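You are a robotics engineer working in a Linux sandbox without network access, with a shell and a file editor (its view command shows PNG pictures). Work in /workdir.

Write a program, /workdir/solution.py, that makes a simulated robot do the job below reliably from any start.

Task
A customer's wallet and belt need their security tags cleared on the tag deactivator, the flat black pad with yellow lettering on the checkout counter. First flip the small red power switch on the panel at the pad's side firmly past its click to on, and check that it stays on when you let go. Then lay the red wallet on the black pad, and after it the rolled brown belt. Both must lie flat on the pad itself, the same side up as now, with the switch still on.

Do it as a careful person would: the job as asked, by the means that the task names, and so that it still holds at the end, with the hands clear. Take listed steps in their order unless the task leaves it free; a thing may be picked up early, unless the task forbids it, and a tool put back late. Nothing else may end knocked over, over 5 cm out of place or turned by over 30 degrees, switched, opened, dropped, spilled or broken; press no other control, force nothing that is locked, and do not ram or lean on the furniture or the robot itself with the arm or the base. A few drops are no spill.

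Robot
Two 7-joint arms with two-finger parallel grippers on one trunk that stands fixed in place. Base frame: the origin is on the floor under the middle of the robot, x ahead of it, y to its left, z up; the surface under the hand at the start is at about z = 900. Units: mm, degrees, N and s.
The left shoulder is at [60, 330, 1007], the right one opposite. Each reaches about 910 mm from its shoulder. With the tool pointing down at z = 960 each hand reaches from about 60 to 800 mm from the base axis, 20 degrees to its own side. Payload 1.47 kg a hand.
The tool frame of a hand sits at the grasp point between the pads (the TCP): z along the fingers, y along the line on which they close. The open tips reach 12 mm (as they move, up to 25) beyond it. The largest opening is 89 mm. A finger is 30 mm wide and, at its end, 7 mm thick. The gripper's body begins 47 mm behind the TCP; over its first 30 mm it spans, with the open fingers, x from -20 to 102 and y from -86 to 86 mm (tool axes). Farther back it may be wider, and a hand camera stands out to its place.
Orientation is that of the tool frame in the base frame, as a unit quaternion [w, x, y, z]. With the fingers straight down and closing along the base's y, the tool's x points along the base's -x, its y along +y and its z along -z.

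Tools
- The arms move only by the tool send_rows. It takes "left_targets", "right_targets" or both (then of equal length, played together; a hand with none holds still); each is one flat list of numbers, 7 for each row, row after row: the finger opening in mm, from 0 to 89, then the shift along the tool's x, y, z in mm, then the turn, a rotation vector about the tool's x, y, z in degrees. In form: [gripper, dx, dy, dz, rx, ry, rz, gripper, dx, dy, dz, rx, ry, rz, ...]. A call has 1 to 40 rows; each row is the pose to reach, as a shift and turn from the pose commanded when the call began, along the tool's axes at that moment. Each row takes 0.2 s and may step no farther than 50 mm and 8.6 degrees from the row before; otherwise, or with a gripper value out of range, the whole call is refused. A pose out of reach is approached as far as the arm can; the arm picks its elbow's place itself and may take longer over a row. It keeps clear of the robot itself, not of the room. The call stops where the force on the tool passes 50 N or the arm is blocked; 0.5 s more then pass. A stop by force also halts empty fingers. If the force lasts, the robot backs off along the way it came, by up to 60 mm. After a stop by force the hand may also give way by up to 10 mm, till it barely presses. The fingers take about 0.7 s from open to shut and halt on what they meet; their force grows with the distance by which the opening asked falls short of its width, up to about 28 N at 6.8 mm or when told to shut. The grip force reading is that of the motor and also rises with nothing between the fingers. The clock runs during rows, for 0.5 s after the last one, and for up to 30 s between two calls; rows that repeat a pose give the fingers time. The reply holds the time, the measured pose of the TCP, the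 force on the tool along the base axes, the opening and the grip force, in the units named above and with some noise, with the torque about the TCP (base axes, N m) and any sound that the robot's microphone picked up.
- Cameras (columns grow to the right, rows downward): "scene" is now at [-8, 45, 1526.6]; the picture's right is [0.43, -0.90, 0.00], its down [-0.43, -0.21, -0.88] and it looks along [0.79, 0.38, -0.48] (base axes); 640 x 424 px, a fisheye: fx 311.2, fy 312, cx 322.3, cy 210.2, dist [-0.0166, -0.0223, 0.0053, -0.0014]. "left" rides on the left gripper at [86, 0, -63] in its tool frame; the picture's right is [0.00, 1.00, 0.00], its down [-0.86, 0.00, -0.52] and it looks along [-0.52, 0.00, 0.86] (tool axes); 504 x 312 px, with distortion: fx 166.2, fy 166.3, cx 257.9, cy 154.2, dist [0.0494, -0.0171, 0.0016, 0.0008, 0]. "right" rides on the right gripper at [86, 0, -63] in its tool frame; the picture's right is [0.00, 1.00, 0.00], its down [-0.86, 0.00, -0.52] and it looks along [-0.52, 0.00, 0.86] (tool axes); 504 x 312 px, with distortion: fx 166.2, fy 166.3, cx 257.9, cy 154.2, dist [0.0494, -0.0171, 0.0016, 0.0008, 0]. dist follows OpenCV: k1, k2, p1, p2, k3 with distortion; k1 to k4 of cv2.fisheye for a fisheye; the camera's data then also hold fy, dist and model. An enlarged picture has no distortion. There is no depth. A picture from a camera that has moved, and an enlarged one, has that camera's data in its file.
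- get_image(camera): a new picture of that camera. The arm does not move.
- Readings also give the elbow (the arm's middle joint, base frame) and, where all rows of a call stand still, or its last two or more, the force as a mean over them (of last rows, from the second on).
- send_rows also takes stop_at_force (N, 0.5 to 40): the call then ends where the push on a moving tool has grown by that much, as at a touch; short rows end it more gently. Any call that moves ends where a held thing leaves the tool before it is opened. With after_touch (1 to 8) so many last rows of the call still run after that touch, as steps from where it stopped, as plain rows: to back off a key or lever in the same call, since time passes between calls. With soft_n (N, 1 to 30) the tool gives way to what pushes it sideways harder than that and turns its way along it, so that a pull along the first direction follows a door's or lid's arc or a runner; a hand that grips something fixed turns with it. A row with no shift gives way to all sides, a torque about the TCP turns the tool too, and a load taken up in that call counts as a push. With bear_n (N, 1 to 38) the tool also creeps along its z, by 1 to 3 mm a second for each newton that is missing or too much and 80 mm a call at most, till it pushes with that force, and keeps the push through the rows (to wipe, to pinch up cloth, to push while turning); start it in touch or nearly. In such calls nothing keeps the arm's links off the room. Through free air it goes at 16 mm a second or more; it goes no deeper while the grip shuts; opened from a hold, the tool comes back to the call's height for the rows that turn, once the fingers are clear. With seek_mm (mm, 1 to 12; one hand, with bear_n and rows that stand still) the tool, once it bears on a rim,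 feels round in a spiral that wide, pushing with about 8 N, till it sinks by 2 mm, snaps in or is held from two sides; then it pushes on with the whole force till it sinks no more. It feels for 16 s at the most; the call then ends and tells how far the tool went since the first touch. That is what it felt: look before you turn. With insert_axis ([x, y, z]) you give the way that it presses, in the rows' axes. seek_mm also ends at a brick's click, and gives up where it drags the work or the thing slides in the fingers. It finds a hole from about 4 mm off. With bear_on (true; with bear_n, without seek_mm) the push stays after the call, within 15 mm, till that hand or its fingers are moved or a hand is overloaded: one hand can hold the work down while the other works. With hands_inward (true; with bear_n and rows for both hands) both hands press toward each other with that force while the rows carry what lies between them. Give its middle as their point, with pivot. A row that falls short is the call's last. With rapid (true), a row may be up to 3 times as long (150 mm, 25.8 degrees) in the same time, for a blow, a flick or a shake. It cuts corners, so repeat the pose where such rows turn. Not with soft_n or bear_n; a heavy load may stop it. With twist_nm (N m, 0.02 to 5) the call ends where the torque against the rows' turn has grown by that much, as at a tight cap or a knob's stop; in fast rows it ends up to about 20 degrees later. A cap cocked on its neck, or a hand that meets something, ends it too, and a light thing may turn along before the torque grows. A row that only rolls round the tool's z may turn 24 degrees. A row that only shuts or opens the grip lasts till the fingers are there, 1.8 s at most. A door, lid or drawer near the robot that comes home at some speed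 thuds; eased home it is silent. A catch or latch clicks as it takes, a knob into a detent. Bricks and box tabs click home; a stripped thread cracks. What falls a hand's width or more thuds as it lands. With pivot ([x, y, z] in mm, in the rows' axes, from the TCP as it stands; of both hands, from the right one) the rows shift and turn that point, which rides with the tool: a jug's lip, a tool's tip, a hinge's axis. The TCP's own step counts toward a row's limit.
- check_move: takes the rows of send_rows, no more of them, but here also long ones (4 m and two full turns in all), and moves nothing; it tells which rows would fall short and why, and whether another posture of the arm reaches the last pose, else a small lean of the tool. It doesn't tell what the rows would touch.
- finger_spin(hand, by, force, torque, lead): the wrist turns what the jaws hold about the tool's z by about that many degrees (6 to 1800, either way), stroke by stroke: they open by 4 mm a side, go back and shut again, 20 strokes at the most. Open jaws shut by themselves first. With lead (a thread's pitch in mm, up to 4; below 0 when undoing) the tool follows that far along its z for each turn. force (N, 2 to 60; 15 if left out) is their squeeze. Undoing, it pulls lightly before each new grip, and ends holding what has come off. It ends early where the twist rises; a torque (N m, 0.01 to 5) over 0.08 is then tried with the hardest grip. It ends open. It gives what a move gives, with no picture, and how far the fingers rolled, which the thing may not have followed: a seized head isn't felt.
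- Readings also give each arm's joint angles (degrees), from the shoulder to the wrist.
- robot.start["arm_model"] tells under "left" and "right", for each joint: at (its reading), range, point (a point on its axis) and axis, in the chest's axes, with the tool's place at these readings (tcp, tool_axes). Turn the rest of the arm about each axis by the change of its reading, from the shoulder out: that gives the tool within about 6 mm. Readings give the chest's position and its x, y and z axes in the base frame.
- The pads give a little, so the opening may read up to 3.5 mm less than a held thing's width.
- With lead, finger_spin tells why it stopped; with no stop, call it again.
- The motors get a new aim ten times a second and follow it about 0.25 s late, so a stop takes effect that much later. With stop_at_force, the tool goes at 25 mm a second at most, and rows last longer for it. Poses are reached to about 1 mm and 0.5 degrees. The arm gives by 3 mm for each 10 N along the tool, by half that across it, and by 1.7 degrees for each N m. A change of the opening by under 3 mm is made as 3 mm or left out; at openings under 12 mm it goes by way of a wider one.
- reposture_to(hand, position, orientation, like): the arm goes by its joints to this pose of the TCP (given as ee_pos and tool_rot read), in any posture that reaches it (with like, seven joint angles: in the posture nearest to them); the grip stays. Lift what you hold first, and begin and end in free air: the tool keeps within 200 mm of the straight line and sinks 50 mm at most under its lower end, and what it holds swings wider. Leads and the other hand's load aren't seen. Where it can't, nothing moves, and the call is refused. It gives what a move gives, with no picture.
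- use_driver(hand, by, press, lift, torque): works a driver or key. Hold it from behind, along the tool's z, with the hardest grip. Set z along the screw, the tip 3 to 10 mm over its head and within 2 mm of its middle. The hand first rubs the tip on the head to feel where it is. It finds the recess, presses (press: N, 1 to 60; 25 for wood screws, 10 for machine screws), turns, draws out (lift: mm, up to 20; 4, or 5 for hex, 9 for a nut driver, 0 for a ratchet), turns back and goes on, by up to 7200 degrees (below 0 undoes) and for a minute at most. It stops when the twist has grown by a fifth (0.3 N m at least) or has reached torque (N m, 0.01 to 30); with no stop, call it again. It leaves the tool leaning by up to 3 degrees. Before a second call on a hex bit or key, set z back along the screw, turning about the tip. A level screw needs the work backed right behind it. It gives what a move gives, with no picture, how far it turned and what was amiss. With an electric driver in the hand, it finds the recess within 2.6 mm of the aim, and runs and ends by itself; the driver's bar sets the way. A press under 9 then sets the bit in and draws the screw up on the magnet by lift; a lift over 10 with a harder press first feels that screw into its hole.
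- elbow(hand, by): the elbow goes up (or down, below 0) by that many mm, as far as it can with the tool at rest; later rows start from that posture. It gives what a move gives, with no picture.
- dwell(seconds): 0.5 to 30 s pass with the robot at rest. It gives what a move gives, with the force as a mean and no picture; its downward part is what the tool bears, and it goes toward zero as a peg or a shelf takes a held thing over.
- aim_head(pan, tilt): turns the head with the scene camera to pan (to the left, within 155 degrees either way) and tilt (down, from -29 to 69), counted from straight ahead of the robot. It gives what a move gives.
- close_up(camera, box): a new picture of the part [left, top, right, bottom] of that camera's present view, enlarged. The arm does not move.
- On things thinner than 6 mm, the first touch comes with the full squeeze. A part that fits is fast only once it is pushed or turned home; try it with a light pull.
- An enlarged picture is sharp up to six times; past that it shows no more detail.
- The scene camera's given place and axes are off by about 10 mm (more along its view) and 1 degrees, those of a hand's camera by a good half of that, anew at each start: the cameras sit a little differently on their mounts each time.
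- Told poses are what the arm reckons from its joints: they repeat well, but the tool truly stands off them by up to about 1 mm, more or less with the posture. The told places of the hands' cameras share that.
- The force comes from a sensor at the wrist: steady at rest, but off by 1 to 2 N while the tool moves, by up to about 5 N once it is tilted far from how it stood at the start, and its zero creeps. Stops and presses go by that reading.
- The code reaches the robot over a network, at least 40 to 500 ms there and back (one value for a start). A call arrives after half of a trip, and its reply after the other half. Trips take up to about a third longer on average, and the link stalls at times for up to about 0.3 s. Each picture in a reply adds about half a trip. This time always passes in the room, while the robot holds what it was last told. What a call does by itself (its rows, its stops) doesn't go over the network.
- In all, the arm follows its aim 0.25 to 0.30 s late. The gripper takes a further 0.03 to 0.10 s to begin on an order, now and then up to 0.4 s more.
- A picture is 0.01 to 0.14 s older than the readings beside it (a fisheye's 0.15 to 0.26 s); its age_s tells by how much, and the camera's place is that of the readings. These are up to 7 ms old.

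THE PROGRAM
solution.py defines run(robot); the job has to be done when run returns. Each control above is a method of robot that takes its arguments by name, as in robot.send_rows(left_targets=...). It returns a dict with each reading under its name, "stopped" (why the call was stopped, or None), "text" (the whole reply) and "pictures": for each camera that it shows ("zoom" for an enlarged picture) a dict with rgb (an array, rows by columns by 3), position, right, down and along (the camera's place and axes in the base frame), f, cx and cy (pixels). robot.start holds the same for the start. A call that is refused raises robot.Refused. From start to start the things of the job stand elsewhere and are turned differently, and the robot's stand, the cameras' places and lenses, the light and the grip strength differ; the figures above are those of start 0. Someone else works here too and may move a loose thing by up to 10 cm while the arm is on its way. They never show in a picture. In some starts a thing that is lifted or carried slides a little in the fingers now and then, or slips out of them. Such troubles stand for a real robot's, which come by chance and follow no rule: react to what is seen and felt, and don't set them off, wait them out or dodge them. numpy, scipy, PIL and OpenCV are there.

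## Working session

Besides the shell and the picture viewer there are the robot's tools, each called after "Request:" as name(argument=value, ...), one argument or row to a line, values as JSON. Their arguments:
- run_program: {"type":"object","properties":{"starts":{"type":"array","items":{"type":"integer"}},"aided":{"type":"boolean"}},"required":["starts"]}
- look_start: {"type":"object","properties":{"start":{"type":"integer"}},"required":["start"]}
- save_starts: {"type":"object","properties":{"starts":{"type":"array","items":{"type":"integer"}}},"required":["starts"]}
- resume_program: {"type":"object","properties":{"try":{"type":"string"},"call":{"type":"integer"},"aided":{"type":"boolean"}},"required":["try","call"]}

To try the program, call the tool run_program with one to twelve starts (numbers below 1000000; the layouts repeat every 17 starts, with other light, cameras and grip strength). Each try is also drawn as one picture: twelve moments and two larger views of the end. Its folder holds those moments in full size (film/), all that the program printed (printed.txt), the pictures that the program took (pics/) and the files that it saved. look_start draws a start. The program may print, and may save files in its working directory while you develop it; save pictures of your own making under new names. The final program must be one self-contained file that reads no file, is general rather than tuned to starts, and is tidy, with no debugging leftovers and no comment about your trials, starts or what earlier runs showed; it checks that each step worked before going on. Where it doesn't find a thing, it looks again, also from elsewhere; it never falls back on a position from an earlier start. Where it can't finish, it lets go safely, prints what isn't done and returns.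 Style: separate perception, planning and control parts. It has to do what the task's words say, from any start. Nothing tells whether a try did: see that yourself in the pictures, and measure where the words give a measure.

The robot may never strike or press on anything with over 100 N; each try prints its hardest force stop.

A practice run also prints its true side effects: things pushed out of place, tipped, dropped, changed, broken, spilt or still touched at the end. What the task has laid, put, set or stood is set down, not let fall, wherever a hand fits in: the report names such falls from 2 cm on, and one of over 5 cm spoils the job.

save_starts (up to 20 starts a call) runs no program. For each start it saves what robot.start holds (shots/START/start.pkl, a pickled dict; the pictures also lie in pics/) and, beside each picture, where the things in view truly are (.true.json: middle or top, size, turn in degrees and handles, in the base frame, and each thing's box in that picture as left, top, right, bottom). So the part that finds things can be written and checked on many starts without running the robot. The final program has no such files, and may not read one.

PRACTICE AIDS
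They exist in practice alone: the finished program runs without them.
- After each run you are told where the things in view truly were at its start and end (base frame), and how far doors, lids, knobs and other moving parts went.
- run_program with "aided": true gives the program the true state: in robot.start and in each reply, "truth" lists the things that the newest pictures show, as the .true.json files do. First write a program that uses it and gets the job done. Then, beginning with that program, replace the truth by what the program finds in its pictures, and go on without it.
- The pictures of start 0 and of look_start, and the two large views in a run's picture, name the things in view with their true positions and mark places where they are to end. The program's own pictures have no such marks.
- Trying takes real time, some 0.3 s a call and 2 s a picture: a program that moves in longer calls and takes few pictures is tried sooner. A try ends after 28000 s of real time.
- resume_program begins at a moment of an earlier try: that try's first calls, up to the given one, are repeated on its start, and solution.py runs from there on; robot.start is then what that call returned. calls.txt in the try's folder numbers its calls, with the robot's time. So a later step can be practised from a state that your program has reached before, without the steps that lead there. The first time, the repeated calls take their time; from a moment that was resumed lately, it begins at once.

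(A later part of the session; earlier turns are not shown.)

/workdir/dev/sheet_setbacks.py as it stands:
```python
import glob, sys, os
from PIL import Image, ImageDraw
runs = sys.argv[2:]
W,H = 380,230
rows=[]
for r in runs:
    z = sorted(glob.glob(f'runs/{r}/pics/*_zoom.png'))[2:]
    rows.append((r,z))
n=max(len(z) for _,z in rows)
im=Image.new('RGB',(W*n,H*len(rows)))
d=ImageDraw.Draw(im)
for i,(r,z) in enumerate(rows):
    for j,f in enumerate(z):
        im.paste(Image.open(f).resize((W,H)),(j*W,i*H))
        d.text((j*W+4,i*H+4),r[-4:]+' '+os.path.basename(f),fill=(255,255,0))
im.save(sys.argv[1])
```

```bash
cd /workdir && md5sum solution.py runs/037_start574993/solution.py runs/035_start2001/solution.py && python3 dev/sheet_setbacks.py dev/sb_c.png 037_start310007 037_start417731 037_start734911 037_start363541 && python3 - <<'EOF'
import numpy as np
rows = {
310007: ((760,80),(733,48,171),(717,166)),
417731: ((760,30),(724,-14,81),(718,118)),
523459: ((760,80),(733,49,169),(718,168)),
629183: ((760,-20),(734,-51,-10),(718,66)),
734911: ((760,80),(735,48,-10),(717,166)),
840637: ((760,30),(731,-3,170),(717,117)),
946363: ((760,30),(734,-2,171),(717,116)),
152089: ((760,30),(735,-3,171),(720,118)),
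257813: ((760,130),(735,99,-11),(719,217)),
363541: ((760,-20),(733,-52,-9),(718,67)),
469267: ((760,30),(733,-2,170),(719,118)),
574993: ((810,80),(785,47,-8),(768,168))}
for s,(p,w,b) in rows.items():
    a=np.radians(w[2]); R=np.array([[np.cos(a),-np.sin(a)],[np.sin(a),np.cos(a)]])
    c=np.array([[sx*57,sy*45] for sx in(-1,1) for sy in(-1,1)])@R.T+w[:2]-np.array(p)
    wm=min((105-abs(c[:,0])).min(),(145-abs(c[:,1])).min())
    d=np.array(b)-p; bm=min(105-abs(d[0]),145-abs(d[1]))-47
    l=np.abs((np.array(b)-w[:2])@R)-(57,45); gap=np.linalg.norm(np.maximum(l,0))-47
    print(s,'wallet margin %.0f belt margin %.0f gap %.0f'%(wm,bm,gap))
EOF
for s in 310007 417731 734911 363541; do echo "== $s"; sed -n '33,200p' runs/037_start$s/calls.txt | awk '{printf "%s:%s(%s) ", $1, $4, $2}' | sed 's/send_rows/R/g'; echo; done
```

```text
be25b2acd6f472ddaf5afa16c05c163d  solution.py
be25b2acd6f472ddaf5afa16c05c163d  runs/037_start574993/solution.py
be25b2acd6f472ddaf5afa16c05c163d  runs/035_start2001/solution.py
310007 wallet margin 15 belt margin 12 gap 22
417731 wallet margin 16 belt margin 10 gap 25
523459 wallet margin 13 belt margin 10 gap 22
629183 wallet margin 15 belt margin 12 gap 20
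734911 wallet margin 16 belt margin 12 gap 21
840637 wallet margin 12 belt margin 11 gap 24
946363 wallet margin 16 belt margin 12 gap 22
152089 wallet margin 17 belt margin 10 gap 25
257813 wallet margin 15 belt margin 11 gap 21
363541 wallet margin 15 belt margin 11 gap 23
469267 wallet margin 14 belt margin 10 gap 24
574993 wallet margin 17 belt margin 10 gap 25
== 310007
33:get_image(65.0) 34:close_up(65.7) 35:elbow(67.5) 36:check_move(68.0) 37:R(72.6) 38:get_image(73.0) 39:get_image(73.9) 40:R(76.2) 41:R(77.4) 42:R(80.1) 43:R(82.5) 44:R(84.7) 45:R(88.6) 46:R(91.7) 47:R(93.9) 48:R(96.0) 49:R(97.9) 50:R(99.8) 51:R(104.2) 52:aim_head(105.6) 53:get_image(106.1) 54:close_up(106.8) 55:elbow(109.0) 56:check_move(109.4) 57:R(113.2) 58:get_image(113.7) 59:R(117.6) 60:get_image(118.0) 61:R(121.6) 62:R(122.7) 63:R(125.8) 64:R(128.2) 65:R(130.5) 66:R(132.3) 67:R(134.8) 68:R(136.7) 69:R(138.6) 70:R(141.3) 71:aim_head(142.9) 72:get_image(143.4) 73:close_up(144.0) 74:elbow(146.1) 75:check_move(146.6) 76:R(150.5) 77:get_image(150.9) 78:R(154.7) 79:get_image(155.1) 80:R(158.8) 81:R(159.9) 82:R(162.9) 83:R(165.0) 84:R(167.3) 85:R(169.3) 86:R(171.6) 87:R(173.4) 88:R(174.9) 89:R(177.8) 90:aim_head(179.2) 91:get_image(179.6) 92:close_up(180.2) 93:elbow(182.3) 94:check_move(182.8) 95:R(186.3) 96:get_image(186.8) 97:R(190.6) 98:get_image(191.1) 99:R(194.9) 100:R(196.1) 101:R(199.2) 102:R(201.6) 103:R(203.7) 104:R(206.1) 105:R(209.0) 106:R(212.9) 107:R(215.2) 108:R(217.1) 109:R(218.9) 110:R(222.7) 111:aim_head(224.2) 112:get_image(224.7) 113:close_up(225.4) 
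== 417731
33:get_image(60.6) 34:close_up(61.0) 35:elbow(62.6) 36:check_move(62.9) 37:R(66.5) 38:get_image(66.8) 39:get_image(67.2) 40:R(69.3) 41:R(70.3) 42:R(73.1) 43:R(74.7) 44:R(76.4) 45:R(79.5) 46:aim_head(80.8) 47:get_image(81.0) 48:close_up(81.5) 49:elbow(83.1) 50:check_move(83.5) 51:R(87.8) 52:get_image(88.2) 53:get_image(88.5) 54:R(90.6) 55:R(91.6) 56:R(94.2) 57:R(96.5) 58:R(98.5) 59:R(100.8) 60:R(103.4) 61:R(105.5) 62:R(107.5) 63:R(109.1) 64:R(110.7) 65:R(114.1) 66:aim_head(115.4) 67:get_image(115.6) 68:close_up(116.0) 69:elbow(117.9) 70:check_move(118.2) 71:R(121.6) 72:get_image(121.8) 73:R(125.4) 74:get_image(125.7) 75:R(128.8) 76:R(129.8) 77:R(132.7) 78:R(134.9) 79:R(136.9) 80:R(141.1) 81:R(143.7) 82:R(147.3) 83:R(149.3) 84:R(151.0) 85:R(152.7) 86:R(155.8) 87:aim_head(157.1) 88:get_image(157.3) 89:close_up(157.7) 
== 734911
33:get_image(57.9) 34:close_up(58.3) 35:elbow(59.9) 36:check_move(60.1) 37:R(65.0) 38:get_image(65.2) 39:get_image(65.5) 40:R(67.5) 41:R(68.5) 42:R(71.1) 43:R(73.3) 44:R(75.2) 45:R(76.8) 46:R(78.4) 47:R(82.0) 48:aim_head(83.2) 49:get_image(83.5) 50:close_up(83.8) 51:elbow(85.3) 52:check_move(85.5) 53:R(89.5) 54:get_image(89.8) 55:get_image(90.2) 56:R(92.2) 57:R(93.2) 58:R(95.8) 59:R(98.0) 60:R(100.0) 61:R(104.3) 62:R(107.1) 63:R(109.1) 64:R(111.1) 65:R(112.7) 66:R(114.4) 67:R(118.0) 68:aim_head(119.3) 69:get_image(119.5) 70:close_up(119.9) 71:elbow(121.6) 72:check_move(121.9) 73:R(125.3) 74:get_image(125.5) 75:R(129.0) 76:get_image(129.2) 77:R(132.4) 78:R(133.4) 79:R(136.2) 80:R(138.2) 81:R(140.2) 82:R(143.7) 83:R(146.4) 84:R(150.3) 85:R(152.3) 86:R(154.0) 87:R(155.6) 88:R(158.3) 89:aim_head(159.6) 90:get_image(159.8) 91:close_up(160.1) 
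== 363541
33:aim_head(51.1) 34:get_image(51.2) 35:close_up(51.3) 36:elbow(52.6) 37:check_move(52.7) 38:R(55.9) 39:get_image(56.0) 40:get_image(56.1) 41:R(57.9) 42:R(58.7) 43:R(61.1) 44:R(63.1) 45:R(65.0) 46:R(66.6) 47:R(69.2) 48:R(71.0) 49:R(72.8) 50:R(74.2) 51:R(75.8) 52:R(79.2) 53:aim_head(80.3) 54:get_image(80.3) 55:close_up(80.5) 56:elbow(81.8) 57:check_move(81.9) 58:R(84.5) 59:get_image(84.6) 60:R(87.6) 61:get_image(87.7) 62:R(90.6) 63:R(91.5) 64:R(94.1) 65:R(96.1) 66:R(98.1) 67:R(99.5) 68:R(100.9) 69:R(103.1) 70:aim_head(104.2) 71:get_image(104.2) 72:close_up(104.3) 73:elbow(105.8) 74:check_move(105.9) 75:R(108.7) 76:get_image(108.8) 77:R(112.1) 78:get_image(112.1) 79:R(115.1) 80:R(115.9) 81:R(118.5) 82:R(120.6) 83:R(122.4) 84:R(125.2) 85:R(127.8) 86:R(131.4) 87:R(133.2) 88:R(134.6) 89:R(136.0) 90:R(139.8) 91:aim_head(140.9) 92:get_image(141.0) 93:close_up(141.1) 
```

View /workdir/dev/sb_c.png

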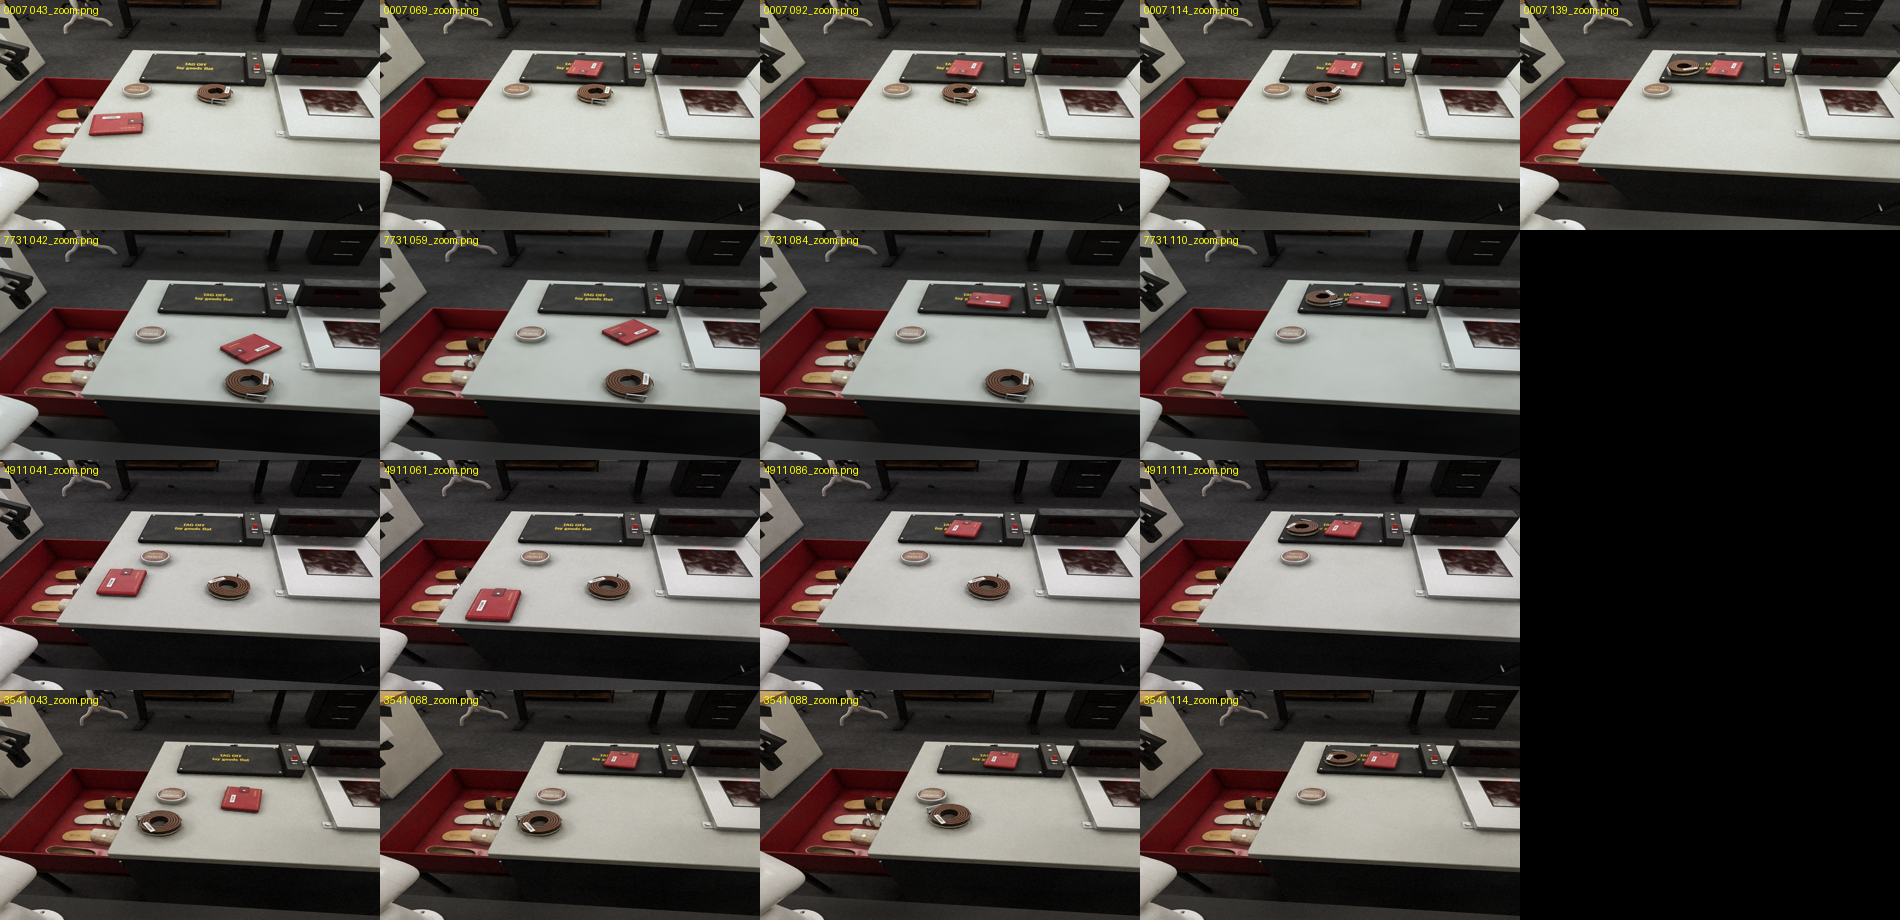

